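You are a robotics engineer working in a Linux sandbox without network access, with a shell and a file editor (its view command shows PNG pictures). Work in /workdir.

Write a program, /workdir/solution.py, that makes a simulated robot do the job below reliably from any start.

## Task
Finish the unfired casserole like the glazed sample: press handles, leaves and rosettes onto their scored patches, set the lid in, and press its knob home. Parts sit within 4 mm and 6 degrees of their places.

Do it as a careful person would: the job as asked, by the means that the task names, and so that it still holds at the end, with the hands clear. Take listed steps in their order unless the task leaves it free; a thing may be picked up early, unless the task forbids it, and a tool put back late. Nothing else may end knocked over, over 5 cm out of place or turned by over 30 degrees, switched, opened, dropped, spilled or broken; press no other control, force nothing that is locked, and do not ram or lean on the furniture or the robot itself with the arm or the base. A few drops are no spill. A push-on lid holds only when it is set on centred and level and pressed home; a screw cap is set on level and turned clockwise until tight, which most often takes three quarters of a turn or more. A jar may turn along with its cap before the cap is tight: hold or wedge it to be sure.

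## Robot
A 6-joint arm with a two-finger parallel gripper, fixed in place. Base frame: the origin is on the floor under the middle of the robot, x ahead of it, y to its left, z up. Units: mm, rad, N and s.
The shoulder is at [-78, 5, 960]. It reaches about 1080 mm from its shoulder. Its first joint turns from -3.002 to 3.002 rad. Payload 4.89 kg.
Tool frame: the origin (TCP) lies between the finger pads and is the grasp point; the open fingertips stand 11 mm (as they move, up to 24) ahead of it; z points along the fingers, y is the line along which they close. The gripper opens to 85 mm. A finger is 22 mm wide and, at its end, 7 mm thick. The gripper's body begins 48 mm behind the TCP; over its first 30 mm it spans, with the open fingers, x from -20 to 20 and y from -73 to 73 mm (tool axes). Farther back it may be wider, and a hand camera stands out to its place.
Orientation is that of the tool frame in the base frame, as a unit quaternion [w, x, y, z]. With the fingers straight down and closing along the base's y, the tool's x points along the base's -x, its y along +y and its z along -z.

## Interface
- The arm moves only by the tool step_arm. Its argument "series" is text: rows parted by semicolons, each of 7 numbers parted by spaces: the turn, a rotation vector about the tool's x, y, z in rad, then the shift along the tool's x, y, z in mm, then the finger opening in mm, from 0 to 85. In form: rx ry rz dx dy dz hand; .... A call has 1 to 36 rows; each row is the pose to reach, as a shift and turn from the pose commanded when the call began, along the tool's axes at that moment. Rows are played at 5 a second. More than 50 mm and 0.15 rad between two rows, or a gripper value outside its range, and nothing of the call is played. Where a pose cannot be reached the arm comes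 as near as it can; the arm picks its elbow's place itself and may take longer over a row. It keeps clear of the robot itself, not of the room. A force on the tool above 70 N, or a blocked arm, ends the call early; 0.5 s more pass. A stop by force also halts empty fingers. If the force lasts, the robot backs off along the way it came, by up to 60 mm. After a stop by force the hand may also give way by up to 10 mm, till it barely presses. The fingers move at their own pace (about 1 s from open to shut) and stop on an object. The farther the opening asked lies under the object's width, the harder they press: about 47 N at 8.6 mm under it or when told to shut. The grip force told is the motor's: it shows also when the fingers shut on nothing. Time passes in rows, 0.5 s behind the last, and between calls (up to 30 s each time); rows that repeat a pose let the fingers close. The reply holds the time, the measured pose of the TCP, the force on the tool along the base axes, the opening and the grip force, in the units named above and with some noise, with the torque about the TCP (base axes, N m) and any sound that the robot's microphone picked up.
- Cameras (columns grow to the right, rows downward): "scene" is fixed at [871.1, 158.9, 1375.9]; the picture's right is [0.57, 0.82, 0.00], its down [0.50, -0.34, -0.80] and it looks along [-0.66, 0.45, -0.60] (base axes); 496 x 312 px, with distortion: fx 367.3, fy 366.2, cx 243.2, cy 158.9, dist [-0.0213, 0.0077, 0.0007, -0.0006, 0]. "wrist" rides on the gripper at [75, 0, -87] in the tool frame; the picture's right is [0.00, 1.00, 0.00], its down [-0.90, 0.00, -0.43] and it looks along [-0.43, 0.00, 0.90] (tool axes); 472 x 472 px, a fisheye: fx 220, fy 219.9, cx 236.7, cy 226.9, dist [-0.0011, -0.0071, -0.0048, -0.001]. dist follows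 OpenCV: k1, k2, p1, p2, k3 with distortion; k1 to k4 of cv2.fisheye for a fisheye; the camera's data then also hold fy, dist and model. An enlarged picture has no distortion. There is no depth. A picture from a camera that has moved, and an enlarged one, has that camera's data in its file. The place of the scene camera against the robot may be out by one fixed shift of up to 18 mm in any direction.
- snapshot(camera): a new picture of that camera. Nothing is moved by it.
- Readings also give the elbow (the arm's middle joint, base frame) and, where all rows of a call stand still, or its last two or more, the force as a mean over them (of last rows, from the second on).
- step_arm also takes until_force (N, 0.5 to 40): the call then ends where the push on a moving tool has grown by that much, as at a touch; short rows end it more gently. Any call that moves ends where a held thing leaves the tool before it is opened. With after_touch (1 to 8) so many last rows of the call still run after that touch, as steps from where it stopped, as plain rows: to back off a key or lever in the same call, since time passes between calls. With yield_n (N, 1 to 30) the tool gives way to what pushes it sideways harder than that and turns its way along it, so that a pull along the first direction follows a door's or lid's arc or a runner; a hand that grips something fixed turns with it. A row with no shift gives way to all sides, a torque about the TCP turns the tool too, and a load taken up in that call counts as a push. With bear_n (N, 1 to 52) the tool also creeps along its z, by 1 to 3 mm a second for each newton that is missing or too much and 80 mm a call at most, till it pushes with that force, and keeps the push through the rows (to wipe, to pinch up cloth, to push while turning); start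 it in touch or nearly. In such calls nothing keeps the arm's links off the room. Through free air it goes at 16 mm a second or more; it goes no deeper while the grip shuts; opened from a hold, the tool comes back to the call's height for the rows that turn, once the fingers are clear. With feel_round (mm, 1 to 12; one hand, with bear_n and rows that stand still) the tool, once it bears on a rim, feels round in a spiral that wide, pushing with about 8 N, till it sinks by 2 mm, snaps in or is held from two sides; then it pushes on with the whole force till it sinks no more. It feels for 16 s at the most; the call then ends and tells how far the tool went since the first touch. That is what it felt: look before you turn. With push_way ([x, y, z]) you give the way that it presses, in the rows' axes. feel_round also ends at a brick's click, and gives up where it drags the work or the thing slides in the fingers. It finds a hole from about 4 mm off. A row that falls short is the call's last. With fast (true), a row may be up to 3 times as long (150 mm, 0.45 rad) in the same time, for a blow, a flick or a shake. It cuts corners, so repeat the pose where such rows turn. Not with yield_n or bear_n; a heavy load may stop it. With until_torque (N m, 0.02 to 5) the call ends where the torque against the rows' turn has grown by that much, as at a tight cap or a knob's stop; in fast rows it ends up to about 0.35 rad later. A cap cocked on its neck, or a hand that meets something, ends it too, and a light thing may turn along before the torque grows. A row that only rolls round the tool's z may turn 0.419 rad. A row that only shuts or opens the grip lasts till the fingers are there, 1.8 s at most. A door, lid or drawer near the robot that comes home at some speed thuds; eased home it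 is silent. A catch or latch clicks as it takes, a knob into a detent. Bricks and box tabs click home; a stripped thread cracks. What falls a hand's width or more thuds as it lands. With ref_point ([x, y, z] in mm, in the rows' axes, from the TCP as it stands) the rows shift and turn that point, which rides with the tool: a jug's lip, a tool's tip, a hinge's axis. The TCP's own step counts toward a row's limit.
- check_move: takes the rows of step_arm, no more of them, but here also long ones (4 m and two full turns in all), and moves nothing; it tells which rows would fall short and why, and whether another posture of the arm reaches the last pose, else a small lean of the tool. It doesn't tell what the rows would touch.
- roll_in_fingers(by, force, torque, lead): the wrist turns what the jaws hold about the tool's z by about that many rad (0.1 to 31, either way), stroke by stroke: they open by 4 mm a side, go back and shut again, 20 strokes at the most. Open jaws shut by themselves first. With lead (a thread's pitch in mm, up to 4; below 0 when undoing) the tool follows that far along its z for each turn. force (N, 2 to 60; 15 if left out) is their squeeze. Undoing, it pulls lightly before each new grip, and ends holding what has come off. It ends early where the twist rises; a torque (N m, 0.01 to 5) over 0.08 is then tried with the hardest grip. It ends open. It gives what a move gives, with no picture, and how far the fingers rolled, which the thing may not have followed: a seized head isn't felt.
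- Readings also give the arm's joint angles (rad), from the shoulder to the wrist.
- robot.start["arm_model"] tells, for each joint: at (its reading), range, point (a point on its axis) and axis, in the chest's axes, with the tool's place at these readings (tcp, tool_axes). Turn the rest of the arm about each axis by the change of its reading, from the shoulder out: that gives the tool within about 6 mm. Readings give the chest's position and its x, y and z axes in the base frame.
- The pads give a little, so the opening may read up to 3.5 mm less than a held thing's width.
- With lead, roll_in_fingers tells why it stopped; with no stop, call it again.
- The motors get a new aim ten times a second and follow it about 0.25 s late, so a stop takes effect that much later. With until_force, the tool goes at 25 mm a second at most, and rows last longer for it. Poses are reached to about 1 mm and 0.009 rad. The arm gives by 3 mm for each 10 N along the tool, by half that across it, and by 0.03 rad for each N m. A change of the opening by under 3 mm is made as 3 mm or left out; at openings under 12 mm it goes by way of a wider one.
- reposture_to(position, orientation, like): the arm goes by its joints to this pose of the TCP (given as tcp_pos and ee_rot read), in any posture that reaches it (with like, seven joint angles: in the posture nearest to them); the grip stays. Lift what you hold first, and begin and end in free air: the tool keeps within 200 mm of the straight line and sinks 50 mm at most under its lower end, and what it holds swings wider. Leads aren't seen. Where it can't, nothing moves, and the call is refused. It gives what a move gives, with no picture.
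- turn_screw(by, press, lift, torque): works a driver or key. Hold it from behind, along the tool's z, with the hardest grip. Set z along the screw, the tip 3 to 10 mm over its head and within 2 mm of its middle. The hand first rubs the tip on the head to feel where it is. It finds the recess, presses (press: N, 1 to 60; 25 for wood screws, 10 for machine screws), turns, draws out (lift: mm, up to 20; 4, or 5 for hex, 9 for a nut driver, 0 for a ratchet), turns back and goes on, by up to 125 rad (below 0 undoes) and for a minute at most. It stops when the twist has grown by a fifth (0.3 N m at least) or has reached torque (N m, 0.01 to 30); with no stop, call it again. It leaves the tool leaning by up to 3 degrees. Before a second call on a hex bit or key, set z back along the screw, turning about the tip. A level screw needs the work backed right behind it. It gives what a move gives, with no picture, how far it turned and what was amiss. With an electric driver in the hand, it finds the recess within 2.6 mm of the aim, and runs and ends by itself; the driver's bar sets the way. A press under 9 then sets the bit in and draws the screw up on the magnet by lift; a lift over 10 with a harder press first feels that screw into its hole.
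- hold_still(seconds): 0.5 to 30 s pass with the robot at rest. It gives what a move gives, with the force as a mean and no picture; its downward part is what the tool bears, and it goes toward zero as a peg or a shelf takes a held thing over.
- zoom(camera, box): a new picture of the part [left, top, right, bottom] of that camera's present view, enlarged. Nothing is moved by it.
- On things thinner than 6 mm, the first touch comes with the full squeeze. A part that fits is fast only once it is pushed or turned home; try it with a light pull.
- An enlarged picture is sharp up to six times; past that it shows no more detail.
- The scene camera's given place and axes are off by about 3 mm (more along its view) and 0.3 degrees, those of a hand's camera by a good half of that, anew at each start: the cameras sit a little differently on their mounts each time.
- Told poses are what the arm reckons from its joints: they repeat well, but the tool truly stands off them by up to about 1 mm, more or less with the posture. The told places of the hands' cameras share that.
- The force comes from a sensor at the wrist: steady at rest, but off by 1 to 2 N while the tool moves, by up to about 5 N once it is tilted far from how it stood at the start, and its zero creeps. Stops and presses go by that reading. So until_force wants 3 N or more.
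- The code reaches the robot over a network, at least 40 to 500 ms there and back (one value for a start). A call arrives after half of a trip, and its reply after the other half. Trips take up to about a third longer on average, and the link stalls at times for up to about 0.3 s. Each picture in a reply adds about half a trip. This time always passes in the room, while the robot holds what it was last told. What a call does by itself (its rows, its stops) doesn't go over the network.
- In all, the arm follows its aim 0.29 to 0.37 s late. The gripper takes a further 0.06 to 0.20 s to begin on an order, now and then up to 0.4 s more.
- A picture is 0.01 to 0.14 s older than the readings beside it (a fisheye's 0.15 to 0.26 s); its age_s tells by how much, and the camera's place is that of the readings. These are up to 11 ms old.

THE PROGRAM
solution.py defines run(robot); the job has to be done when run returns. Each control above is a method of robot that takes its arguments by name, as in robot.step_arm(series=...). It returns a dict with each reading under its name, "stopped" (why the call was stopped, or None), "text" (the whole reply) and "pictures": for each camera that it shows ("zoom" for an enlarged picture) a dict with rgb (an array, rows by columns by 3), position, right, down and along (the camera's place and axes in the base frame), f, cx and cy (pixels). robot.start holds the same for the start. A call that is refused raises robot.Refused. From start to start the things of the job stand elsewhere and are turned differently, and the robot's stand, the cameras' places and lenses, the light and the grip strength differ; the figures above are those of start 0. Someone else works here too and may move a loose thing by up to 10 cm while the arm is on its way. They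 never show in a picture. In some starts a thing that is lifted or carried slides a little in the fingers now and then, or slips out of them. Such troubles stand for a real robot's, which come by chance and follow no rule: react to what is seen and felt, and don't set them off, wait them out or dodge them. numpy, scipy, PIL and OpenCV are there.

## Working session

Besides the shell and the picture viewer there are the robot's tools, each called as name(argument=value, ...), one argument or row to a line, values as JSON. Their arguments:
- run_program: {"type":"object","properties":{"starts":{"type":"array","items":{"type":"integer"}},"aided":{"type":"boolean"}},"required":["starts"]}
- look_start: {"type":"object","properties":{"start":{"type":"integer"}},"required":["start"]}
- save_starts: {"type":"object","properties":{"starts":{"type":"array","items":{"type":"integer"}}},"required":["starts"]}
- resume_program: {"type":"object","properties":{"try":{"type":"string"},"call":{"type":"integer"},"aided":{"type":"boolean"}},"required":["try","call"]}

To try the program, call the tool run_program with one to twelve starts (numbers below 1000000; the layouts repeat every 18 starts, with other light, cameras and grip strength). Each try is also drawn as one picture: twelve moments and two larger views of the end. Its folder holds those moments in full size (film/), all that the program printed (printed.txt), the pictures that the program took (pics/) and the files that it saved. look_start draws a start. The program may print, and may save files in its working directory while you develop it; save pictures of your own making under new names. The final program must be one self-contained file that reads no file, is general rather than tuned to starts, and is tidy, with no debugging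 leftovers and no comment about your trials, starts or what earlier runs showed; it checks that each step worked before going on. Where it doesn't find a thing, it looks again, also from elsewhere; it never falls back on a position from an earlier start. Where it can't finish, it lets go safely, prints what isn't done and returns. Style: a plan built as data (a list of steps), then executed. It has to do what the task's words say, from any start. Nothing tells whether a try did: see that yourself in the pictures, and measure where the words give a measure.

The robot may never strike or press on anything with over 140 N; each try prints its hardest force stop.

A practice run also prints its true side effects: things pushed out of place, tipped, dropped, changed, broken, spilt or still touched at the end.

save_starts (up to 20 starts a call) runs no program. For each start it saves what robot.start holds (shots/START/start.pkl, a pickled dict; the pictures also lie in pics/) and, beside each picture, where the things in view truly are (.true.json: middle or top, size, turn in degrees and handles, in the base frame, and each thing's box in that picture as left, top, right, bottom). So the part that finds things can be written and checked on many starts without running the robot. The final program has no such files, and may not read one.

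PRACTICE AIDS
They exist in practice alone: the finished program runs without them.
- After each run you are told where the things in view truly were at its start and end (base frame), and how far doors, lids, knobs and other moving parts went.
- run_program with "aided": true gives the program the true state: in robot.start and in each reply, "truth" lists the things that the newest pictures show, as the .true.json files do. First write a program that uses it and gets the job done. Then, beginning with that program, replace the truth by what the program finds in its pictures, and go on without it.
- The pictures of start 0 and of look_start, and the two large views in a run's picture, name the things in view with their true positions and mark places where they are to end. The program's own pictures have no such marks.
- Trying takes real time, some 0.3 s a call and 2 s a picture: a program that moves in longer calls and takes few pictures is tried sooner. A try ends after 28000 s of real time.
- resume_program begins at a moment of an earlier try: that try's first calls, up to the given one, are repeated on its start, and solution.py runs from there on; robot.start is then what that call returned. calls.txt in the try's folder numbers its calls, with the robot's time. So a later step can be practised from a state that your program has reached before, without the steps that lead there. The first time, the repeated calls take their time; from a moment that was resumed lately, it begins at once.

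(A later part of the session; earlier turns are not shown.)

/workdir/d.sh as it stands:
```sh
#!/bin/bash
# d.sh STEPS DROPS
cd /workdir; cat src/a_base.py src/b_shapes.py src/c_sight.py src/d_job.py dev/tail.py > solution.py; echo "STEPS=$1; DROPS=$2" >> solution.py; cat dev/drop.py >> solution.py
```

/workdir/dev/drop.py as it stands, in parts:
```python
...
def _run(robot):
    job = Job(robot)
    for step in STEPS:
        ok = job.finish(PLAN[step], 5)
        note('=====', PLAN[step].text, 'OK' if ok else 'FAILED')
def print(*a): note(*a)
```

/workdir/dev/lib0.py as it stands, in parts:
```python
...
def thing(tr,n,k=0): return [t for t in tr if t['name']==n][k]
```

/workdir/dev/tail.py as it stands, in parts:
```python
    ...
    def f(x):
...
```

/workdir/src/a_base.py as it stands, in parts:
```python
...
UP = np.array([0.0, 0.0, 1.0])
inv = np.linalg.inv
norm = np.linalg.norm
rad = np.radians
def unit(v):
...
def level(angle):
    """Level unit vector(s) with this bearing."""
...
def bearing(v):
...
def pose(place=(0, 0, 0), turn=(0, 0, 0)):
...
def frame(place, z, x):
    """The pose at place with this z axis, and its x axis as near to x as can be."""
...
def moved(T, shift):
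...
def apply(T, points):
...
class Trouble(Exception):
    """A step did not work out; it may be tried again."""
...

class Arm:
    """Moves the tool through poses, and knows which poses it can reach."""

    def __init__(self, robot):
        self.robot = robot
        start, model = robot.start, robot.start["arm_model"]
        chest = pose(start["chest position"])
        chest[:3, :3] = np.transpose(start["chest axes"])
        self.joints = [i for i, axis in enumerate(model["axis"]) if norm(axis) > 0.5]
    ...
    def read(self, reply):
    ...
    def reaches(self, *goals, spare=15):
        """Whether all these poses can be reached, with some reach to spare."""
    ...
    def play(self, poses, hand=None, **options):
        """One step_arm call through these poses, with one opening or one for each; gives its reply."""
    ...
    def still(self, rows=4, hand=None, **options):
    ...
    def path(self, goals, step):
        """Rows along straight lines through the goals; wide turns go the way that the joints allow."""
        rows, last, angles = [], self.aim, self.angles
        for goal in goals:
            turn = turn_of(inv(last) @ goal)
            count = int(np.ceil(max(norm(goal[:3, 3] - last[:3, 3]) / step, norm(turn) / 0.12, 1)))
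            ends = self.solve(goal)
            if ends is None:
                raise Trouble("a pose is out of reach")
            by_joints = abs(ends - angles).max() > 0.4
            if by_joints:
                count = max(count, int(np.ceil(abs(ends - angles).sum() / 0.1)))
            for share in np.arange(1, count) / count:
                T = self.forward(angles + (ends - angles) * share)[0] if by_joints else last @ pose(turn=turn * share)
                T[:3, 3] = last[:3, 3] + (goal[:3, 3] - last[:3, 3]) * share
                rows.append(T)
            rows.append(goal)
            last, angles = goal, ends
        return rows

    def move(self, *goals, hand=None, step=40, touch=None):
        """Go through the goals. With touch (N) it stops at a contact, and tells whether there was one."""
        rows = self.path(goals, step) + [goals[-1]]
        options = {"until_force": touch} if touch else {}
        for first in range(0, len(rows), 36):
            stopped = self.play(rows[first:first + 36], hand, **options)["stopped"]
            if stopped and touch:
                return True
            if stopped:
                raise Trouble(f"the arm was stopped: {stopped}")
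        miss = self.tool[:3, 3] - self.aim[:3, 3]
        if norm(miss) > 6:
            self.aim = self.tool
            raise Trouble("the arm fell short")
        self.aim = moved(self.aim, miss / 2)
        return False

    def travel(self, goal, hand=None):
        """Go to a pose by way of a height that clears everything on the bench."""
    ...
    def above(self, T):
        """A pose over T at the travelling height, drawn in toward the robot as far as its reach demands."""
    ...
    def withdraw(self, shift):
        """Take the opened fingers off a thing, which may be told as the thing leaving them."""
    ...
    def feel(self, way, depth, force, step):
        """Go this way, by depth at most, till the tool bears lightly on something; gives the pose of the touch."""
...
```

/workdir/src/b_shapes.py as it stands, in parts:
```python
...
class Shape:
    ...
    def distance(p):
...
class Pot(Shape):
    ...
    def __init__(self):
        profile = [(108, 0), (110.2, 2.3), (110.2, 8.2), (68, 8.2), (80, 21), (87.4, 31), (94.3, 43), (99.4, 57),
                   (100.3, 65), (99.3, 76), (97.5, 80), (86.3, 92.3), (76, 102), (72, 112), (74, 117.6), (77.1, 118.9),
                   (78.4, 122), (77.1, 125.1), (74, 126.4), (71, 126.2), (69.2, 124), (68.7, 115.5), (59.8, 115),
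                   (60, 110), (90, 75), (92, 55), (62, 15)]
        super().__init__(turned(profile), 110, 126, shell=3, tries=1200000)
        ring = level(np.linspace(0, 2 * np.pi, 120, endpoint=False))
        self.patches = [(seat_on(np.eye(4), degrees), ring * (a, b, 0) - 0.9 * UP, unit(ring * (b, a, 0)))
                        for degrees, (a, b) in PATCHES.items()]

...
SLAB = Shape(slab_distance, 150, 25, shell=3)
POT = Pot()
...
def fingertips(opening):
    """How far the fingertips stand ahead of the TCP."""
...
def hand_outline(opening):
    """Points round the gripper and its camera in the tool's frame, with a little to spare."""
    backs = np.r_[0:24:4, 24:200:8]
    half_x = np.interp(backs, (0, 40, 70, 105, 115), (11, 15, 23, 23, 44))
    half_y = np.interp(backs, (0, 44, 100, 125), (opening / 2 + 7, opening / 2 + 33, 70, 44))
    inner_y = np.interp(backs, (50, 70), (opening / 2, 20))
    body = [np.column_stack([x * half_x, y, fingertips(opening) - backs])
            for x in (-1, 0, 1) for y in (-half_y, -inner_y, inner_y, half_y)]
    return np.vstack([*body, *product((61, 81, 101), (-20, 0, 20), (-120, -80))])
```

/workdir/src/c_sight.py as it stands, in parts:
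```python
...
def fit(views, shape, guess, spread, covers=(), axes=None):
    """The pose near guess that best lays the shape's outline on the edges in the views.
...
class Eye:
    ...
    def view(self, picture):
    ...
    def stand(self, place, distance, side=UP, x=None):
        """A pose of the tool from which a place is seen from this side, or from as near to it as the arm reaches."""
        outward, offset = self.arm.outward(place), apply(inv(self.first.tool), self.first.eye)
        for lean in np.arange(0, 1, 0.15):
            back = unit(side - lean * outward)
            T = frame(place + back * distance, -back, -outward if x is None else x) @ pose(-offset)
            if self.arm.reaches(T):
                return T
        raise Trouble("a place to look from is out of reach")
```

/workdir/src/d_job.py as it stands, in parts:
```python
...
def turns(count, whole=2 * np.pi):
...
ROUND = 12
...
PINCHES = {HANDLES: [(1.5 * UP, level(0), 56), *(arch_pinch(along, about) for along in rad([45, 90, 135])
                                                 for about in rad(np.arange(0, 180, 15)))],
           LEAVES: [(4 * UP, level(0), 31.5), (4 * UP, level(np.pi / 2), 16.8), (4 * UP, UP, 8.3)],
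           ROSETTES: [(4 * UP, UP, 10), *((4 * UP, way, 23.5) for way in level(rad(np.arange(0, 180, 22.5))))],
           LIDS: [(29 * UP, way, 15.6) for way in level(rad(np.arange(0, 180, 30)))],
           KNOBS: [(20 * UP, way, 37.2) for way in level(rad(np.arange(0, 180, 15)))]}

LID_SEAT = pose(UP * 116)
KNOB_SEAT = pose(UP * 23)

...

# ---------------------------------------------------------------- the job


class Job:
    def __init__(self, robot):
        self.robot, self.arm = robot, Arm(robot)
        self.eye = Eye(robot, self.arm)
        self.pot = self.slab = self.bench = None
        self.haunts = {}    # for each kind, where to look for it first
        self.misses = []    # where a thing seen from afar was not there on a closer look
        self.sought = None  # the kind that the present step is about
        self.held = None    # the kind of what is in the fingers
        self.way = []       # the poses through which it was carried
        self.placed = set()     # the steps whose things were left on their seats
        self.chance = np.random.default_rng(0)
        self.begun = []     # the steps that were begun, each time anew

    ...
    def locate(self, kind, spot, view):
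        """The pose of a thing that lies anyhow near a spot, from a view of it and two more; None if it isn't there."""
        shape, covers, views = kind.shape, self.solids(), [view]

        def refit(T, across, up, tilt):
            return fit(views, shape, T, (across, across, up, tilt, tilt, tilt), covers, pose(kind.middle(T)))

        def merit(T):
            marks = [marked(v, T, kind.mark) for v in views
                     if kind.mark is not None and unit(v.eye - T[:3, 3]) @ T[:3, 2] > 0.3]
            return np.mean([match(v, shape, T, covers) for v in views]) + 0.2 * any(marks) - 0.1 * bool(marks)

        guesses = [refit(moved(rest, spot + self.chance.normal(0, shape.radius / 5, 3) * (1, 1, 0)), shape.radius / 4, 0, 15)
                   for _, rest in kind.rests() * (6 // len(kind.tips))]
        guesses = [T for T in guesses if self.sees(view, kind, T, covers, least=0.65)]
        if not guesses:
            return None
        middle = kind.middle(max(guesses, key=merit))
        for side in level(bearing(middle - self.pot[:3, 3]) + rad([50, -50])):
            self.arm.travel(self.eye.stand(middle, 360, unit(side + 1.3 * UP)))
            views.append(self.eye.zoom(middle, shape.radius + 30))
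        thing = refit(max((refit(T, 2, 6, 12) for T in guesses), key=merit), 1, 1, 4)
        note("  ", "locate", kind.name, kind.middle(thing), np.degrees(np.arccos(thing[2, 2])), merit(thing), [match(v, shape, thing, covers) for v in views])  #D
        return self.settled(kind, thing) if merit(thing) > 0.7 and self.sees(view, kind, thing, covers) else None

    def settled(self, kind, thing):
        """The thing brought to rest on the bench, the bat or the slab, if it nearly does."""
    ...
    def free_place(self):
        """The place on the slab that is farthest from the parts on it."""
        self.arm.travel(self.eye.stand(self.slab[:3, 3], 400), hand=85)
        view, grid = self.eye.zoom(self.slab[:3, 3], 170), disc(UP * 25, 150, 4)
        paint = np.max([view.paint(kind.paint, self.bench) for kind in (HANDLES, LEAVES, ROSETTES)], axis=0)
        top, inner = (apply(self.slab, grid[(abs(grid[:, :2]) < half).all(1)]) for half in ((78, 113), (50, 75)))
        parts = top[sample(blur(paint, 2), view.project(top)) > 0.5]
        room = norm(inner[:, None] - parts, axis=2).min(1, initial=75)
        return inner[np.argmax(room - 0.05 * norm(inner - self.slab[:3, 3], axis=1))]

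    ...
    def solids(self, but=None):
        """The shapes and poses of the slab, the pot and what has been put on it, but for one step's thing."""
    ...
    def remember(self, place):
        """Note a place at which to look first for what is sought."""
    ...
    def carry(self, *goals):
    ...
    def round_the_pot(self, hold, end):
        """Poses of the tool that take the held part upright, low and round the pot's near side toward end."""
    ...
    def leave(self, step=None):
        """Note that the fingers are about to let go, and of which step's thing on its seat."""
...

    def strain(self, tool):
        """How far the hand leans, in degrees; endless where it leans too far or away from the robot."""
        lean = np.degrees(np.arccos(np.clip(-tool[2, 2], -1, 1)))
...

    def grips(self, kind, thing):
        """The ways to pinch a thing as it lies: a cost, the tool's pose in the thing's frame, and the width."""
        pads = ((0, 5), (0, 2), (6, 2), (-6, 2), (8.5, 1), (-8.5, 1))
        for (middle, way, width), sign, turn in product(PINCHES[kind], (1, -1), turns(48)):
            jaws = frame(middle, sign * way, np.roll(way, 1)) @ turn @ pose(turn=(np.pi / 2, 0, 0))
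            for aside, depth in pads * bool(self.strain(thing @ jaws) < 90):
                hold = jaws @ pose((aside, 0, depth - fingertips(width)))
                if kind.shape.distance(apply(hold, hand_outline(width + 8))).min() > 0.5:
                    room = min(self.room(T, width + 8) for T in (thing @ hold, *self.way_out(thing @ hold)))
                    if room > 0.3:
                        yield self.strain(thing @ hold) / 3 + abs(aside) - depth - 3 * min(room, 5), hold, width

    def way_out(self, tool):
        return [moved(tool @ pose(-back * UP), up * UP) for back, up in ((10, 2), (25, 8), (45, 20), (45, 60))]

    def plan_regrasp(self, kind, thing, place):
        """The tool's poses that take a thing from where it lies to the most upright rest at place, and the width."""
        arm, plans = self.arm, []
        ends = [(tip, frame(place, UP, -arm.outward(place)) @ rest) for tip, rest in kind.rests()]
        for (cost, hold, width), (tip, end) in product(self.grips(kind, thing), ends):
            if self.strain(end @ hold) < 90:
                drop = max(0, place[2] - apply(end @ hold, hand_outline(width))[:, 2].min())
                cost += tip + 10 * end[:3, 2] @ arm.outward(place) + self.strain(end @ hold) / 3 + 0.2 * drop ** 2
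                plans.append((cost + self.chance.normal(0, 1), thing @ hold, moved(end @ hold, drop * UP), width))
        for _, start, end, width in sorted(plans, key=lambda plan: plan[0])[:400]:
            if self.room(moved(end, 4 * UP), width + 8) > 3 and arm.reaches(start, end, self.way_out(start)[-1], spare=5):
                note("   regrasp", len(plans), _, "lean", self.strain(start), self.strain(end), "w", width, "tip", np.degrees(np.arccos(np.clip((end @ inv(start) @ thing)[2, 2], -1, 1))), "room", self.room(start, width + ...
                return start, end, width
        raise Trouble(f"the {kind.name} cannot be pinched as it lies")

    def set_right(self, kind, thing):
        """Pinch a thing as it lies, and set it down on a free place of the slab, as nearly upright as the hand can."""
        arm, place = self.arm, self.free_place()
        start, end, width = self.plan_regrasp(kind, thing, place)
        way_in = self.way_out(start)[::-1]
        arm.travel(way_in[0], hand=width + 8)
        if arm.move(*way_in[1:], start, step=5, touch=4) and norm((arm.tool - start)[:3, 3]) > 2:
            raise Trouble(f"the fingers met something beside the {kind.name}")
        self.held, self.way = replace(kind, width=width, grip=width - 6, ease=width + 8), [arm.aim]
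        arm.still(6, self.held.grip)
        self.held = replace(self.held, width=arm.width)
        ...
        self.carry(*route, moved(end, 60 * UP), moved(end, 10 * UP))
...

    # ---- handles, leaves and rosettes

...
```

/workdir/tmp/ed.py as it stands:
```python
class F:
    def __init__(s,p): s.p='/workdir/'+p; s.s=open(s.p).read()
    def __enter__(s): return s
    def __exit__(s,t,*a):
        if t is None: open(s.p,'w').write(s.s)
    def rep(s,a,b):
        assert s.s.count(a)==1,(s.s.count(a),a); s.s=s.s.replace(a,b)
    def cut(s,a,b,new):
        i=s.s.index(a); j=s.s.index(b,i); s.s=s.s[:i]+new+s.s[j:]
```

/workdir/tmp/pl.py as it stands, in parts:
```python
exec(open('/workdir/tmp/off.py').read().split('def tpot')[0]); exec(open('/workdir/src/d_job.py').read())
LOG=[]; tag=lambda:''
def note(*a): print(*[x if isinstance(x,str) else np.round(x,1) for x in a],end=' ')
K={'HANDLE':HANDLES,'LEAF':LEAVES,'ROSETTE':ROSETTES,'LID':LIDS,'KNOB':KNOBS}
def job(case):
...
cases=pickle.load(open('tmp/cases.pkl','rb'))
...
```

```bash
cd /workdir && cp -r src tmp/src_071 && python - <<'E'
import sys; sys.path.insert(0,'tmp')
from ed import F
with F('src/b_shapes.py') as f:
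    f.rep('backs = np.r_[0:24:4, 24:200:8]','backs = np.r_[0:24:4, 24:130:8, 140:300:25]')
with F('src/d_job.py') as f:
    f.rep('''        paint = np.max([view.paint(kind.paint''','''        self.slab = fit([view], SLAB, self.slab, (5, 5, 0, 0, 0, 1.5), [(POT, self.pot)])
        paint = np.max([view.paint(kind.paint''')
    f.cut('    def strain(self, tool):','    # ---- handles, leaves and rosettes','''    def grips(self, kind, thing):
        """The ways to pinch a thing as it lies: a cost, the tool's pose, and the width."""
        for (middle, way, width), sign in product(PINCHES[kind], (1, -1)):
            middle, way = apply(thing, middle), sign * thing[:3, :3] @ way
            for degrees, (aside, depth) in product(LEANS, PADS):
                jaws = frame(middle, way, -UP) @ pose(turn=UP * rad(degrees)) @ frame((0, 0, 0), (1, 0, 0), (0, 1, 0))
                tool = jaws @ pose((aside, 0, depth - fingertips(width)))
                if not self.is_easy(tool) or kind.shape.distance(apply(inv(thing) @ tool, hand_outline(width + 7))).min() < 0.5:
                    continue
                room = min(self.room(T, width + 7) for T in (tool, *way_out(tool)))
                tried = sum(norm((T - tool)[:3, 3]) < 20 and abs(T[:3, 1] @ way) > 0.85 for T in self.failed)
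                if room > 0.2:
                    yield lean_of(tool) / 3 + abs(aside) - depth - 3 * min(room, 5) + 60 * tried, tool, width

    def is_easy(self, tool):
        """Whether the hand leans neither too far nor away from the robot."""
        return lean_of(tool) < 61 and tool[:3, 2] @ self.arm.outward(tool[:3, 3]) > -0.2

    def plan_regrasp(self, kind, thing, place):
        """The tool's poses that take a thing from where it lies to the most upright rest at place, and the width."""
        arm, plans, points = self.arm, [], kind.shape.points[::10]
        for cost, start, width in self.grips(kind, thing):
            held = inv(start) @ thing
            side = level(bearing(held[:3, 2]))
            lean = min(np.arccos(-np.clip(held[2, 2], -1, 1)), rad(44 + 16 * max(side[0], 0)))
            tool = inv(frame(kind.middle(held), np.sin(lean) * side - np.cos(lean) * UP, (1, 0, 0)))
            lows = apply(tool @ held, points)[:, 2].min(), apply(tool, hand_outline(width))[:, 2].min()
            cost += 180 - lean_of(tool @ held) + lean_of(tool) / 3 + 0.1 * (lows[0] - min(lows)) ** 2
            for turn in turns(12):
                end, outward = moved(turn @ tool, place - min(lows) * UP), arm.outward(place)
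                if self.is_easy(end):
                    plans.append((cost + (10 * (end @ held)[:3, 2] + end[:3, 0]) @ outward, start, end, width))
        for _, start, end, width in sorted(plans, key=lambda plan: plan[0])[:400]:
            if self.room(moved(end, 4 * UP), width + 10) > 3 and arm.reaches(start, end, way_out(start)[-1], spare=5):
                note("   regrasp", len(plans), _, "lean", np.sign(start[2, 0]) * lean_of(start), np.sign(end[2, 0]) * lean_of(end), "w", width, "tip", 180 - lean_of(end @ inv(start) @ thing), "room", self.room(start, width + 7))  #D
                return start, end, width
        raise Trouble(f"the {kind.name} cannot be pinched as it lies")

    def set_right(self, kind, thing):
        """Pinch a thing as it lies, and set it down on a free place of the slab, as nearly upright as the hand can."""
        arm, place = self.arm, self.free_place()
        start, end, width = self.plan_regrasp(kind, thing, place)
        self.failed.append(start)
        way_in = way_out(start)[::-1]
        arm.travel(way_in[0], hand=width + 7)
        if arm.move(*way_in[1:], start, step=5, touch=4) and norm((arm.tool - start)[:3, 3]) > 2:
            raise Trouble(f"the fingers met something beside the {kind.name}")
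        self.held, self.way = replace(kind, width=width, grip=width - 6, ease=width + 7), [arm.aim]
        arm.still(6, self.held.grip)
        self.held = replace(self.held, width=arm.width)
        note("   width", arm.width, arm.squeeze)  #D
        self.carry(*way_out(start))
        self.failed.pop()
        base = frame(apply(arm.aim, UP * (fingertips(width) + 30)), UP, -arm.outward(start[:3, 3]))
        way_in = way_out(end)[::-1]
        if kind.folds < ROUND:
            self.carry(*self.round_the_pot(inv(base) @ arm.aim, frame(place, UP, -arm.outward(place))))
        else:
            self.carry(arm.above(arm.aim), arm.above(way_in[0]))
        self.carry(way_in[0], moved(end, 45 * UP), moved(end, 10 * UP))
        touch = arm.feel(-UP, 20, force=2.5, step=1)
        self.remember(place)
        self.leave()
        arm.play([touch] * 5, width + 10)
        arm.withdraw(-45 * touch[:3, 2] + 20 * UP)
        arm.move(way_in[0])

''')
    f.rep('''LID_SEAT = pose(UP * 116)
''','''LEANS = (0, 15, -15, 30, -30, 44, -44, 52, -52, 60, -60)
PADS = ((0, 5), (0, 2), (6, 2), (-6, 2), (8.5, 1), (-8.5, 1))   # a pinch's place on the pads: aside, and behind the tip

LID_SEAT = pose(UP * 116)
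''')
    f.rep('''# ---------------------------------------------------------------- the job
''','''def lean_of(T):
    """How many degrees a pose's z axis is from straight down."""
    return np.degrees(np.arccos(np.clip(-T[2, 2], -1, 1)))


def way_out(tool):
    """Poses that take the hand back and up from a pose, and then stand it straight."""
    way = [moved(tool @ pose(-back * UP), up * UP) for back, up in ((10, 2), (25, 8), (40, 20), (40, 45))]
    return [*way, frame(way[-1][:3, 3], -UP, np.cross(UP, tool[:3, 1]))]


# ---------------------------------------------------------------- the job
''')
    f.rep('''        self.sought = None  #''','''        self.failed = []    # the tool's poses at pinches that failed
        self.sought = None  #''')
E
python tmp/pl.py 2>&1 | cut -c1-200
```

```text
0 100 37 HANDLE [553.1 568.6 780.7] 0    regrasp 5852 -20.8 lean 0.0 -0.4 w 11.4 tip 0.0 room 13.6 3.8 s
1 100 89 LEAF [403.2 513.  744.2] 0    regrasp 24 5.1 lean 0.0 -0.4 w 31.5 tip 0.0 room 0.5 0.6 s
2 100 156 LEAF [402.3 511.7 743.3] 27 NONE grips 0 1.1 s
3 100 557 LID [366.6 723.  882.9] 0    regrasp 2562 -20.8 lean 0.0 -0.1 w 15.6 tip 0.0 room 22.9 1.3 s
4 100 583 KNOB [217.5 768.7 754.1] 180    regrasp 2744 100.7 lean 60.0 -44.0 w 37.2 tip 75.6 room 5.9 4.0 s
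5 100 600 KNOB [521.1 482.6 779.1] 179    regrasp 3758 97.4 lean -60.0 60.0 w 37.2 tip 59.4 room 4.1 4.1 s
6 101 39 HANDLE [367.3 620.8 754.4] 144    regrasp 14 129.8 lean 23.0 60.0 w 56 tip 103.4 room 2.7 2.4 s
7 101 291 LEAF [292.6 572.9 744.6] 178    regrasp 63 110.1 lean 60.0 -44.0 w 16.8 tip 74.0 room 1.8 0.4 s
8 101 311 LEAF [422.8 533.9 769.7] 178    regrasp 329 105.7 lean -60.0 60.0 w 16.8 tip 62.4 room 1.4 0.5 s
9 102 32 HANDLE [520.1 406.6 780.9] 1    regrasp 7262 -20.6 lean 0.0 0.7 w 11.4 tip 0.0 room 14.0 3.4 s
10 102 138 LEAF [372.3 420.9 744.8] 5 NONE grips 0 1.2 s
11 102 265 LEAF [372.  421.  744.6] 177 NONE grips 0 1.2 s
12 102 300 ROSETTE [303.8 429.1 743.9] 179    regrasp 460 116.1 lean -44.0 60.0 w 23.5 tip 75.0 room 1.8 2.3 s
13 102 318 ROSETTE [283.2 431.5 744. ] 179    regrasp 586 115.0 lean 60.0 -44.0 w 23.5 tip 74.9 room 1.4 2.3 s
14 102 332 ROSETTE [465.8 380.  768.8] 180    regrasp 1201 111.3 lean -60.0 60.0 w 23.5 tip 59.6 room 0.2 2.4 s
15 102 360 ROSETTE [470.4 383.3 777.1] 90    regrasp 922 25.1 lean -15.9 60.0 w 23.5 tip 14.8 room 5.7 1.4 s
16 102 421 KNOB [397.3 685.9 757.3] 68 NONE grips 0 4.0 s
17 103 37 HANDLE [319.3 581.7 750.4] 116    regrasp 35 78.5 lean 44.0 -44.0 w 15.8 tip 42.7 room 0.6 2.0 s
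18 103 73 HANDLE [316.  565.1 754.1] 142    regrasp 133 100.9 lean 0.0 -44.0 w 56 tip 101.3 room 5.0 2.4 s
19 103 87 HANDLE [466.  569.5 772.1] 98    regrasp 889 33.3 lean -30.0 60.0 w 56 tip 8.3 room 3.0 2.0 s
20 103 291 LEAF [266.4 528.9 748.6] 86 NONE grips 0 1.1 s
21 103 347 LEAF [266.5 529.2 748.6] 87 NONE grips 0 1.0 s
22 103 449 ROSETTE [198.5 579.9 752.2] 179    regrasp 189 104.3 lean -44.0 60.0 w 23.5 tip 75.5 room 1.0 2.3 s
23 103 518 KNOB [  9.9 791.4 754.1] 179    regrasp 3759 101.7 lean -44.0 60.0 w 37.2 tip 75.3 room 6.2 4.5 s
24 103 535 KNOB [415.9 519.1 779.1] 179    regrasp 3857 94.3 lean -60.0 60.0 w 37.2 tip 59.5 room 4.0 4.6 s
```

```bash
cd /workdir && cat > tmp/p2.py <<'E'
__name__='x'
exec(open('/workdir/tmp/pl.py').read())
for n in map(int,sys.argv[1:]):
    case=cases[n]; r,i,s,thing,c=case; j=job(case); kind=K[s]; thing=j.settled(kind,thing); out=[]
    P=apply(thing,kind.shape.points)
    print(n,s,'to slab',SLAB.distance(apply(inv(j.slab),P)).min().round(1),'to pot',POT.distance(apply(inv(j.pot),P)).min().round(1),'in slab',apply(inv(j.slab),kind.middle(thing)),np.degrees(bearing((inv(j.slab)@thing)[:3,0])).round(),'r',norm((kind.middle(thing)-j.pot[:3,3])[:2]).round())
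    for (middle, way, width), sign in product(PINCHES[kind], (1, -1)):
        middle, way = apply(thing, middle), sign * thing[:3, :3] @ way
        for degrees, (aside, depth) in product(LEANS, PADS):
            jaws = frame(middle, way, -UP) @ pose(turn=UP * rad(degrees)) @ frame((0, 0, 0), (1, 0, 0), (0, 1, 0))
            tool = jaws @ pose((aside, 0, depth - fingertips(width)))
            if lean_of(tool)>61: continue
            rs=[(kind.shape.distance(apply(inv(thing) @ tool, hand_outline(width + 7))).min(),'self',0,0)]
            for k,T in enumerate((tool,*way_out(tool))):
                O=hand_outline(width+7); H=apply(T,O); rs.append((H[:,2].min()-740,'bench',k,0))
                for (sh,Q),(nm,_) in zip(j.solids(),c): d=sh.distance(apply(inv(Q),H)); rs.append((d.min(),nm,k,tuple(O[d.argmin()].round())))
            m=min(rs,key=lambda a:a[0]); out.append((round(float(m[0]),1),m[1],m[2],np.array(m[3]),width,sign,degrees,aside,depth,bool(j.is_easy(tool))))
    for o in sorted(out,key=lambda a:-a[0])[:5]: print('   ',*o)
E
python tmp/p2.py 2 10 20 16 6
```

```text
2 LEAF to slab 2.3 to pot 40.9 in slab [96.1 71.   3.3] -77.0 r 163.0
    -1.7 SLAB 0 [-13. -38.   3.] 31.5 1 0 8.5 1 True
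    -1.7 SLAB 0 [13. 38.  3.] 31.5 -1 0 -8.5 1 True
    -3.8 POT 2 [ 17.  54. -25.] 31.5 1 -15 8.5 1 True
    -3.8 POT 2 [-17. -54. -25.] 31.5 -1 15 -8.5 1 True
    -3.9 POT 1 [ 19.  56. -33.] 31.5 1 -15 6 2 True
10 LEAF to slab 0.8 to pot 29.9 in slab [94.4 40.7  4.8] -88.0 r 151.0
    -1.5 SLAB 0 [-13. -38.   3.] 31.5 1 15 8.5 1 True
    -1.5 SLAB 0 [13. 38.  3.] 31.5 -1 -15 -8.5 1 True
    -3.4 SLAB 0 [-13. -38.   3.] 31.5 1 15 6 2 True
    -3.4 SLAB 0 [13. 38.  3.] 31.5 -1 -15 -6 2 True
    -3.7 POT 0 [  0. -64. -57.] 31.5 -1 15 -8.5 1 True
20 LEAF to slab 13.2 to pot 30.3 in slab [111.8  99.6   8.6] 41.0 r 147.0
    -1.4 SLAB 0 [-13. -26.   4.] 8.3 1 30 8.5 1 True
    -1.4 SLAB 0 [13. 26.  4.] 8.3 -1 -30 -8.5 1 True
    -2.5 POT 0 [ 21.  51. -40.] 8.3 1 0 0 2 True
    -2.5 LEAF 0 [ 23.  60. -56.] 8.3 1 15 8.5 1 True
    -2.5 POT 0 [-21. -51. -40.] 8.3 -1 0 0 2 True
16 KNOB to slab 167.1 to pot 0.7 in slab [ 268.  -161.2   17.3] -43.0 r 126.0
    3.2 self 0 0 37.2 1 -30 -8.5 1 False
    3.2 self 0 0 37.2 1 -44 -8.5 1 False
    3.2 self 0 0 37.2 -1 30 8.5 1 False
    3.2 self 0 0 37.2 -1 44 8.5 1 False
    3.2 self 0 0 37.2 -1 52 8.5 1 False
6 HANDLE to slab 0.3 to pot 3.8 in slab [ 98.8 -22.8  14.4] 86.0 r 125.0
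    2.4 self 0 0 56 1 -15 -8.5 1 True
    2.4 self 0 0 56 -1 15 8.5 1 True
    1.4 self 0 0 16.0 1 30 6 2 False
    1.4 self 0 0 16.0 -1 -30 -6 2 False
    0.6 self 0 0 16.0 1 30 8.5 1 False
```

```bash
cd /workdir && python - <<'E'
import sys; sys.path.insert(0,'tmp')
from ed import F
with F('src/a_base.py') as f:
    f.rep('''class Arm:''','''class OutOfReach(Trouble):
    """The arm cannot get to a pose."""


class Arm:''')
    f.rep('Trouble("a pose is out of reach")','OutOfReach("a pose is out of reach")')
    f.rep('Trouble("the arm fell short")','OutOfReach("the arm fell short")')
with F('src/c_sight.py') as f:
    f.rep('Trouble("a place to look from','OutOfReach("a place to look from')
with F('src/b_shapes.py') as f:
    f.rep('(0, 40, 70, 105, 115), (11, 15, 23, 23, 44)','(32, 44, 105, 115), (11, 20, 23, 44)')
with F('src/d_job.py') as f:
    f.cut('    def grips(self, kind, thing):','    def set_right(','''    def grips(self, kind, thing):
        """The ways to pinch a thing as it lies: a cost, the tool's pose, and the width."""
        for (middle, way, width), sign, degrees in product(PINCHES[kind], (1, -1), LEANS):
            way = sign * thing[:3, :3] @ way
            jaws = frame(apply(thing, middle), way, -UP) @ frame((0, 0, 0), level(rad(degrees)), level(rad(degrees + 90)))
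            if lean_of(jaws) > lean_limit(jaws[2, :3]) + 1:
                continue
            cost = lean_of(jaws) / 3 - 10 * jaws[:3, 2] @ self.arm.outward(jaws[:3, 3])
            cost += 60 * sum(norm((T - jaws)[:3, 3]) < 45 and abs(T[:3, 1] @ way) > 0.85 for T in self.failed)
            for aside, depth in PADS:
                tool = jaws @ pose((aside, 0, depth - fingertips(width)))
                if kind.shape.distance(apply(inv(thing) @ tool, hand_outline(width + 7))).min() > 0.5:
                    room = min(self.room(T, width + 7) for T in (tool, *way_out(tool)))
                    if room > 0.2:
                        yield cost + abs(aside) - depth - 3 * min(room, 5), tool, width

    def release(self, kind, held, width):
        """A cost, and the tool's pose that sets a thing, held at this pose in it, most nearly upright on the origin."""
        lean = rad(min(lean_of(held), lean_limit(held[:3, 2])))
        tool = inv(frame(kind.middle(held), np.sin(lean) * level(bearing(held[:3, 2])) - np.cos(lean) * UP, (1, 0, 0)))
        foot, finger = (apply(T, points)[:, 2].min() for T, points in ((tool @ held, kind.shape.points), (tool, hand_outline(width))))
        return 180 - lean_of(tool @ held) + lean_of(tool) / 3 + 0.1 * max(foot - finger, 0) ** 2, moved(tool, -min(foot, finger) * UP)

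    def plan_regrasp(self, kind, thing, place):
        """The tool's poses that take a thing from where it lies to the most upright rest at place, and the width."""
        arm, outward = self.arm, self.arm.outward(place)
        plans = [(cost + more, start, down, width) for cost, start, width in self.grips(kind, thing)
                 for more, down in [self.release(kind, inv(start) @ thing, width)]]
        for _, start, down, width in sorted(plans, key=lambda plan: plan[0]):
            if not arm.reaches(start, *way_out(start)[-2:], spare=5):
                continue
            top = (inv(start) @ thing)[:3, 2]
            ends = (moved(turn @ down, place) for turn in turns(12))
            for end in sorted(ends, key=lambda T: T[:3, :3] @ (10 * top + (1, 0, -5)) @ outward):
                if end[:3, 2] @ outward > -0.2 and self.room(moved(end, 4 * UP), width + 10) > 3 and arm.reaches(end, way_out(end)[-1], spare=5):
                    note("   regrasp", len(plans), _, "lean", np.sign(start[2, 0]) * lean_of(start), np.sign(end[2, 0]) * lean_of(end), "w", width, "tip", 180 - lean_of(end @ inv(start) @ thing), "room", self.room(start, width + 7))  #D
                    return start, end, width
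        raise Trouble(f"the {kind.name} cannot be pinched as it lies")

''')
    f.rep('''def way_out(tool):''','''def lean_limit(up):
    """How many degrees the hand may lean when this direction in it is to point up: more with its camera on top."""
    return 44 + 16 * max(np.cos(bearing(up)), 0)


def way_out(tool):''')
    f.rep('''            self.arm.travel(self.eye.stand(middle, 360, unit(side + 1.3 * UP)))
''','''            try:
                self.arm.travel(self.eye.stand(middle, 360, unit(side + 1.3 * UP)))
            except OutOfReach:
                return None
''')
    f.rep('tries=9','tries=12')
E
python tmp/pl.py 2>&1 | cut -c1-200
```

```text
0 100 37 HANDLE [553.1 568.6 780.7] 0    regrasp 1155 -19.8 lean 0.0 -0.4 w 11.4 tip 0.0 room 13.8 3.5 s
1 100 89 LEAF [403.2 513.  744.2] 0    regrasp 4 1.9 lean 0.0 -0.4 w 31.5 tip 0.0 room 1.9 0.6 s
2 100 156 LEAF [402.3 511.7 743.3] 27    regrasp 2 19.3 lean 0.0 -27.0 w 31.5 tip 0.0 room 0.2 0.5 s
3 100 557 LID [366.6 723.  882.9] 0    regrasp 336 -19.9 lean 0.0 -0.3 w 15.6 tip 0.0 room 23.1 1.3 s
4 100 583 KNOB [217.5 768.7 754.1] 180    regrasp 585 95.5 lean 60.0 -44.0 w 37.2 tip 75.6 room 5.7 4.3 s
5 100 600 KNOB [521.1 482.6 779.1] 179    regrasp 726 94.7 lean 60.0 -44.0 w 37.2 tip 76.1 room 5.6 4.4 s
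6 101 39 HANDLE [367.3 620.8 754.4] 144    regrasp 6 118.1 lean 36.1 44.7 w 16.0 tip 90.3 room 2.1 2.1 s
7 101 291 LEAF [292.6 572.9 744.6] 178    regrasp 9 104.7 lean 60.0 -44.0 w 16.8 tip 74.0 room 1.8 0.5 s
8 101 311 LEAF [422.8 533.9 769.7] 178    regrasp 56 109.4 lean 60.0 -44.0 w 31.5 tip 76.0 room 1.4 0.5 s
9 102 32 HANDLE [520.1 406.6 780.9] 1    regrasp 1349 -19.6 lean 0.0 0.7 w 11.4 tip 0.0 room 13.6 3.0 s
10 102 138 LEAF [372.3 420.9 744.8] 5    regrasp 2 17.6 lean 15.0 20.0 w 31.5 tip 0.0 room 0.5 0.6 s
11 102 265 LEAF [372.  421.  744.6] 177    regrasp 2 140.3 lean -15.1 60.0 w 31.5 tip 102.1 room 0.7 0.6 s
12 102 300 ROSETTE [303.8 429.1 743.9] 179    regrasp 72 107.6 lean -44.0 60.0 w 23.5 tip 75.0 room 1.8 2.6 s
13 102 318 ROSETTE [283.2 431.5 744. ] 179    regrasp 92 105.8 lean 60.0 -44.0 w 23.5 tip 75.4 room 1.2 2.6 s
14 102 332 ROSETTE [465.8 380.  768.8] 180    regrasp 220 105.7 lean 60.0 -44.0 w 23.5 tip 75.6 room 1.3 2.6 s
15 102 360 ROSETTE [470.4 383.3 777.1] 90    regrasp 195 23.5 lean -15.9 60.0 w 23.5 tip 14.8 room 5.7 1.4 s
16 102 421 KNOB [397.3 685.9 757.3] 68 NONE grips 24 4.1 s
17 103 37 HANDLE [319.3 581.7 750.4] 116    regrasp 5 78.6 lean 44.0 -44.0 w 15.8 tip 42.7 room 0.6 1.5 s
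18 103 73 HANDLE [316.  565.1 754.1] 142    regrasp 22 99.2 lean 0.0 -44.0 w 56 tip 101.3 room 5.4 2.0 s
19 103 87 HANDLE [466.  569.5 772.1] 98    regrasp 166 33.2 lean -30.0 60.0 w 56 tip 8.3 room 3.0 1.5 s
20 103 291 LEAF [266.4 528.9 748.6] 86 NONE grips 0 1.1 s
21 103 347 LEAF [266.5 529.2 748.6] 87 NONE grips 0 1.1 s
22 103 449 ROSETTE [198.5 579.9 752.2] 179    regrasp 24 98.5 lean -44.0 60.0 w 23.5 tip 75.5 room 1.0 2.5 s
23 103 518 KNOB [  9.9 791.4 754.1] 179    regrasp 743 95.1 lean 60.0 -44.0 w 37.2 tip 76.4 room 5.6 4.7 s
24 103 535 KNOB [415.9 519.1 779.1] 179    regrasp 719 94.0 lean 60.0 -44.0 w 37.2 tip 75.4 room 5.8 4.5 s
```

```bash
cd /workdir && sed -i 's/job.finish(PLAN\[step\], 5)/job.finish(PLAN[step], 7)/' dev/drop.py && ./d.sh "range(8)" "range(8)"
```

```text
(no output)
```

run_program(
  starts=[100,101,102,103],
  aided=true,
)

```text
start 100: the program ran to its end; ended at 4583 s after 1780 calls; force stops 0; side effects: none; picture: runs/072_start100/film.png
truly, at the start (base frame, mm): loop handle middle [555.0, 568.0, 780.0], turned 41.0 degrees; loop handle middle [607.0, 508.0, 780.0], turned 41.0 degrees; clay leaf middle [494.0, 516.0, 769.0], turned -49.0 degrees; clay leaf middle [546.0, 455.0, 769.0], turned -49.0 degrees; clay rosette middle [434.0, 464.0, 769.0], turned -49.0 degrees; clay rosette middle [486.0, 403.0, 769.0], turned -49.0 degrees; knobless lid middle [301.0, 934.0, 757.0], turned 103.0 degrees; clay knob middle [143.0, 748.0, 754.0], turned -154.0 degrees; white witness cone middle [33.0, 839.0, 774.0], turned -45.0 degrees; pink witness cone middle [58.0, 864.0, 774.0], turned -45.0 degrees; unfired casserole middle [385.0, 675.0, 803.0], turned -45.0 degrees; dark cone rack middle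 [57.0, 863.0, 748.0], turned 45.0 degrees; yellow witness cone middle [84.0, 890.0, 774.0], turned -45.0 degrees; three-point stilt middle [-44.0, 911.0, 746.0], turned -45.0 degrees
truly, at the end (base frame, mm): loop handle middle [464.0, 570.0, 747.0], turned 41.0 degrees; loop handle middle [455.0, 603.0, 844.0], turned 44.0 degrees; clay leaf middle [400.0, 584.0, 836.0], turned -172.0 degrees; clay leaf middle [430.0, 597.0, 754.0], turned -116.0 degrees; clay rosette middle [345.0, 593.0, 836.0], turned 118.0 degrees; clay rosette middle [306.0, 632.0, 836.0], turned 27.0 degrees; knobless lid middle [386.0, 672.0, 873.0], turned -48.0 degrees; clay knob middle [386.0, 672.0, 893.0], turned 153.0 degrees; unfired casserole middle [386.0, 673.0, 803.0], turned -45.0 degrees; slate slab middle [520.0, 486.0, 752.0], turned -49.0 degrees; glazed sample middle [527.0, 986.0, 929.0], turned -45.0 degrees
truly, parts that move: brown carton left top flap turns from 90 (shut) to 0 (open) degrees: 0 at the start, 0 to 0 on the way, 0 at the end; brown carton left wall turns from 90 (shut) to 0 (open) degrees: 2 at the start, 2 to 2 on the way, 2 at the end; brown carton front top flap turns from 90 (shut) to 0 (open) degrees: 0 at the start, 0 to 0 on the way, 0 at the end; brown carton left bottom flap turns from 90 (shut) to 0 (open) degrees: 0 at the start, 0 to 0 on the way, 0 at the end

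start 101: the program ran to its end; ended at 5009 s after 1971 calls; force stops 0; side effects: cas rosette0 on the floor; picture: runs/072_start101/film.png
truly, at the start (base frame, mm): loop handle middle [449.0, 622.0, 780.0], turned 45.0 degrees; loop handle middle [507.0, 566.0, 780.0], turned 45.0 degrees; clay leaf middle [393.0, 565.0, 769.0], turned -45.0 degrees; clay leaf middle [450.0, 509.0, 769.0], turned -45.0 degrees; clay rosette middle [337.0, 508.0, 769.0], turned -45.0 degrees; clay rosette middle [394.0, 452.0, 769.0], turned -45.0 degrees; knobless lid middle [66.0, 824.0, 757.0], turned -137.0 degrees; clay knob middle [231.0, 955.0, 754.0], turned -113.0 degrees; red tape gun middle [598.0, 377.0, 769.0], turned 55.0 degrees; slate slab middle [422.0, 537.0, 752.0], turned -45.0 degrees; brown carton left bottom flap middle [684.0, 140.0, 748.0], turned to 0.0 degrees (shut 90.0, open 0.0); brown carton left wall middle [739.0, 195.0, 748.0], turned to 2.0 degrees (shut 90.0, open 0.0); brown carton front bottom flap middle [699.0, 119.0, 742.0], turned to 0.0 degrees (shut 90.0, open 0.0)
truly, at the end (base frame, mm): loop handle middle [359.0, 619.0, 749.0], turned 28.0 degrees; loop handle middle [349.0, 639.0, 844.0], turned 45.0 degrees; clay leaf middle [293.0, 619.0, 836.0], turned -171.0 degrees; clay leaf middle [190.0, 721.0, 836.0], turned -99.0 degrees; clay rosette middle [239.0, 627.0, 836.0], turned 63.0 degrees; knobless lid middle [280.0, 707.0, 873.0], turned -152.0 degrees; clay knob middle [280.0, 707.0, 893.0], turned -49.0 degrees; unfired casserole middle [279.0, 708.0, 803.0], turned -45.0 degrees; slate slab middle [422.0, 537.0, 752.0], turned -45.0 degrees; glazed sample middle [421.0, 1022.0, 929.0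], turned -45.0 degrees
truly, parts that move: brown carton left bottom flap turns from 90 (shut) to 0 (open) degrees: 0 at the start, 0 to 0 on the way, 0 at the end; brown carton left wall turns from 90 (shut) to 0 (open) degrees: 2 at the start, 2 to 2 on the way, 2 at the end; brown carton front bottom flap turns from 90 (shut) to 0 (open) degrees: 0 at the start, 0 to 0 on the way, 0 at the end; brown carton left top flap turns from 90 (shut) to 0 (open) degrees: 0 at the start, 0 to 0 on the way, 0 at the end; brown carton front top flap turns from 90 (shut) to 0 (open) degrees: 0 at the start, 0 to 0 on the way, 0 at the end
solution.py:23: RuntimeWarning: invalid value encountered in divide
  return v / norm(v, axis=-1, keepdims=True)

start 102: the program ran to its end; ended at 5567 s after 2023 calls; force stops 0; side effects: none; picture: runs/072_start102/film.png
truly, at the start (base frame, mm): loop handle middle [497.0, 464.0, 780.0], turned 44.0 degrees; loop handle middle [552.0, 407.0, 780.0], turned 44.0 degrees; clay leaf middle [439.0, 409.0, 769.0], turned -46.0 degrees; clay leaf middle [495.0, 351.0, 769.0], turned -46.0 degrees; clay rosette middle [382.0, 353.0, 769.0], turned -46.0 degrees; clay rosette middle [437.0, 296.0, 769.0], turned -46.0 degrees; knobless lid middle [277.0, 818.0, 757.0], turned 151.0 degrees; clay knob middle [201.0, 676.0, 754.0], turned -179.0 degrees; red tape gun middle [668.0, 235.0, 769.0], turned 55.0 degrees; brown carton left bottom flap middle [755.0, -2.0, 748.0], turned to 0.0 degrees (shut 90.0, open 0.0); brown carton front bottom flap middle [770.0, -22.0, 742.0], turned to 0.0 degrees (shut 90.0, open 0.0); brown carton left wall middle [810.0, 53.0, 748.0], turned to 2.0 degrees (shut 90.0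, open 0.0); brown carton middle [827.0, 35.0, 742.0], turned -45.0 degrees; brown carton left top flap middle [864.0, 108.0, 748.0], turned to 0.0 degrees (shut 90.0, open 0.0); slate slab middle [467.0, 380.0, 752.0], turned -46.0 degrees
truly, at the end (base frame, mm): loop handle middle [419.0, 499.0, 843.0], turned 44.0 degrees; loop handle middle [433.0, 490.0, 753.0], turned 45.0 degrees; clay leaf middle [338.0, 424.0, 744.0], turned -34.0 degrees; clay leaf middle [363.0, 479.0, 836.0], turned 9.0 degrees; clay rosette middle [308.0, 489.0, 836.0], turned 63.0 degrees; clay rosette middle [270.0, 528.0, 837.0], turned 117.0 degrees; knobless lid middle [349.0, 568.0, 873.0], turned 160.0 degrees; clay knob middle [349.0, 568.0, 893.0], turned 136.0 degrees; unfired casserole middle [350.0, 569.0, 803.0], turned -45.0 degrees; slate slab middle [467.0, 380.0, 752.0], turned -46.0 degrees; glazed sample middle [491.0, 880.0, 929.0], turned -45.0 degrees; sample plinth middle [491.0, 880.0, 795.0], turned -45.0 degrees
truly, parts that move: brown carton left bottom flap turns from 90 (shut) to 0 (open) degrees: 0 at the start, 0 to 0 on the way, 0 at the end; brown carton front bottom flap turns from 90 (shut) to 0 (open) degrees: 0 at the start, 0 to 0 on the way, 0 at the end; brown carton left wall turns from 90 (shut) to 0 (open) degrees: 2 at the start, 2 to 2 on the way, 2 at the end; brown carton left top flap turns from 90 (shut) to 0 (open) degrees: 0 at the start, 0 to 0 on the way, 0 at the end; brown carton front top flap turns from 90 (shut) to 0 (open) degrees: 0 at the start, 0 to 0 on the way, 0 at the end

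start 103: the program ran to its end; ended at 2832 s after 1340 calls; force stops 0; side effects: cas knob on the floor; picture: runs/072_start103/film.png
truly, at the start (base frame, mm): loop handle middle [444.0, 605.0, 780.0], turned 45.0 degrees; loop handle middle [500.0, 548.0, 780.0], turned 45.0 degrees; clay leaf middle [387.0, 548.0, 769.0], turned -45.0 degrees; clay leaf middle [444.0, 491.0, 769.0], turned -45.0 degrees; clay rosette middle [331.0, 491.0, 769.0], turned -45.0 degrees; clay rosette middle [387.0, 435.0, 769.0], turned -45.0 degrees; knobless lid middle [164.0, 916.0, 757.0], turned 65.0 degrees; clay knob middle [57.0, 639.0, 754.0], turned -125.0 degrees; red tape gun middle [562.0, 342.0, 769.0], turned 55.0 degrees; slate slab middle [416.0, 520.0, 752.0], turned -45.0 degrees; unfired casserole middle [244.0, 675.0, 803.0], turned -45.0 degrees
truly, at the end (base frame, mm): loop handle middle [171.0, 746.0, 844.0], turned -135.0 degrees; loop handle middle [309.0, 607.0, 844.0], turned 45.0 degrees; clay leaf middle [150.0, 689.0, 836.0], turned -99.0 degrees; clay leaf middle [252.0, 587.0, 836.0], turned 9.0 degrees; clay rosette middle [198.0, 595.0, 836.0], turned 153.0 degrees; clay rosette middle [159.0, 634.0, 836.0], turned 117.0 degrees; knobless lid middle [239.0, 676.0, 873.0], turned 46.0 degrees; clay knob middle [-286.0, 556.0, 14.0], turned 164.0 degrees; unfired casserole middle [239.0, 676.0, 803.0], turned -45.0 degrees; yellow witness cone middle [-58.0, 890.0, 774.0], turned -45.0 degrees; pink witness cone middle [-83.0, 864.0, 774.0], turned -45.0 degrees; glazed sample middle [385.0, 986.0, 929.0], turned -45.0 degrees; white witness cone middle [-109.0, 839.0, 774.0], turned -45.0 degrees; dark cone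 rack middle [-85.0, 863.0, 748.0], turned 45.0 degrees; little red pot middle [16.0, 1030.0, 769.0], turned -45.0 degrees; little red lid middle [-110.0, 965.0, 753.0], turned -45.0 degrees
truly, parts that move: brown carton left top flap turns from 90 (shut) to 0 (open) degrees: 0 at the start, 0 to 0 on the way, 0 at the end; brown carton left wall turns from 90 (shut) to 0 (open) degrees: 2 at the start, 2 to 2 on the way, 2 at the end; brown carton front top flap turns from 90 (shut) to 0 (open) degrees: 0 at the start, 0 to 0 on the way, 0 at the end; brown carton left bottom flap turns from 90 (shut) to 0 (open) degrees: 0 at the start, 0 to 0 on the way, 0 at the end
solution.py:23: RuntimeWarning: invalid value encountered in divide
  return v / norm(v, axis=-1, keepdims=True)
```

```bash
cd /workdir; python tmp/dn.py 072 14
```

```text
## 072_start100
 * first handle OK | 0 regrasps 
 * second handle FAILED | loc 461,570,745 t102 m0.81 #37 e-2.4,0.4,0.7 !the handle cannot be pinched as it lies #38 c78 loc 461,570,745 t100 m0.90 #55 e-2.2,0.0,0.4 !the handle cannot be pinched as it lies #56 c106 loc 461,570,745 t99 m0.89 #73 e-2.1,0.2,0.2 !the handle cannot be pinched as it lies #74 c134 loc 461,570,745 t100 m0.91 #91 e-2.2,0.0,0.5 !the handle cannot be pinched as it lies #92 c162 loc 461,570,746 t100 m0.88 #109 e-2.1,0.0,0.4
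 * first leaf OK | 0 regrasps !the leaf is not where it was #588 c1134
 * second leaf FAILED | !no loose leaf was found #627 c1228 !no loose leaf was found #641 c1255 !no loose leaf was found #655 c1282 !no loose leaf was found #669 c1309 !no loose leaf was found #685 c1338 !no loose leaf was found #699 c1365 !no loose leaf was found #713 c1392
 * first rosette OK | 0 regrasps 
 * second rosette OK | 0 regrasps 
 * lid in OK | 1 regrasps 
 * knob home OK | 3 regrasps !the knob is not where it was #783 c1569 !the fingers met something beside the knob #797 c1593
## 072_start101
 * first handle OK | 0 regrasps 
 * second handle FAILED | loc 363,620,749 t117 m0.85 #39 e0.0,-1.1,0.6 !the handle cannot be pinched as it lies #40 c84 loc 362,620,749 t118 m0.91 #57 e-0.1,-1.1,0.6 !the handle cannot be pinched as it lies #58 c111 loc 362,620,748 t117 m0.92 #75 e-0.2,-1.1,0.4 !the handle cannot be pinched as it lies #76 c138 loc 362,620,748 t117 m0.93 #93 e-0.1,-1.1,0.5 !the handle cannot be pinched as it lies #94 c165 loc 363,620,749 t116 m0.89 #111 e0.0,-1.2,0.4
 * first leaf OK | 1 regrasps !the leaf is not where it was #512 c1003
 * second leaf OK | 3 regrasps !it slipped out of the fingers #556 c1119 !it slipped out of the fingers #570 c1154
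 * first rosette OK | 0 regrasps 
 * second rosette FAILED | found DROP 161,647,838 c1281 !no loose rosette was found #696 c1375 !no loose rosette was found #776 c1472 loc 18,677,749 t87 m0.28 #825 !no loose rosette was found #856 c1567 loc 154,433,762 t83 m0.18 #874 !no loose rosette was found #941 c1674 !no loose rosette was found #1021 c1767 !no loose rosette was found #1098 c1857
 * lid in OK | 0 regrasps 
 * knob home OK | 1 regrasps 
## 072_start102
 * first handle OK | 0 regrasps 
 * second handle FAILED | loc 448,470,771 t98 m0.98 #37 e-0.1,0.6,0.1 RG 0/60 w56.0 t38 r5.8 =57.6 c80 DROP 457,459,855 c81 loc 427,492,754 t67 m0.89 #55 e-0.6,0.5,0.3 !the handle cannot be pinched as it lies #56 c114 loc 427,492,754 t65 m0.89 #73 e-0.7,0.4,0.7 !the handle cannot be pinched as it lies #74 c141 loc 427,492,754 t66 m0.90 #91 e-0.7,0.6,0.6 !the handle cannot be pinched as it lies #92 c168
 * first leaf OK | 0 regrasps 
 * second leaf FAILED | found DROP 320,422,789 c624 !no loose leaf was found #403 c810 !no loose leaf was found #480 c993 !no loose leaf was found #555 c1170 !no loose leaf was found #634 c1363 !no loose leaf was found #712 c1547 !no loose leaf was found #792 c1733
 * first rosette OK | 0 regrasps 
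 * second rosette OK | 2 regrasps 
 * lid in OK | 0 regrasps 
 * knob home OK | 2 regrasps !the fingers met something beside the knob #887 c1955
## 072_start103
 * first handle OK | 0 regrasps 
 * second handle OK | 4 regrasps !it slipped out of the fingers #64 c166 !it slipped out of the fingers #96 c235 !the handle is not on its seat #133 c333
 * first leaf OK | 1 regrasps 
 * second leaf OK | 2 regrasps 
 * first rosette OK | 0 regrasps 
 * second rosette OK | 2 regrasps 
 * lid in OK | 0 regrasps 
 * knob home FAILED | found DROP 57,640,858 c869 !no loose knob was found #428 c949 loc 157,723,762 t74 m0.38 #498 !no loose knob was found #498 c1029 !no loose knob was found #564 c1103 loc 290,594,754 t108 m0.41 #626 !no loose knob was found #632 c1183 !no loose knob was found #700 c1259 loc 159,731,756 t86 m0.45 #770 !no loose knob was found #770 c1339
```

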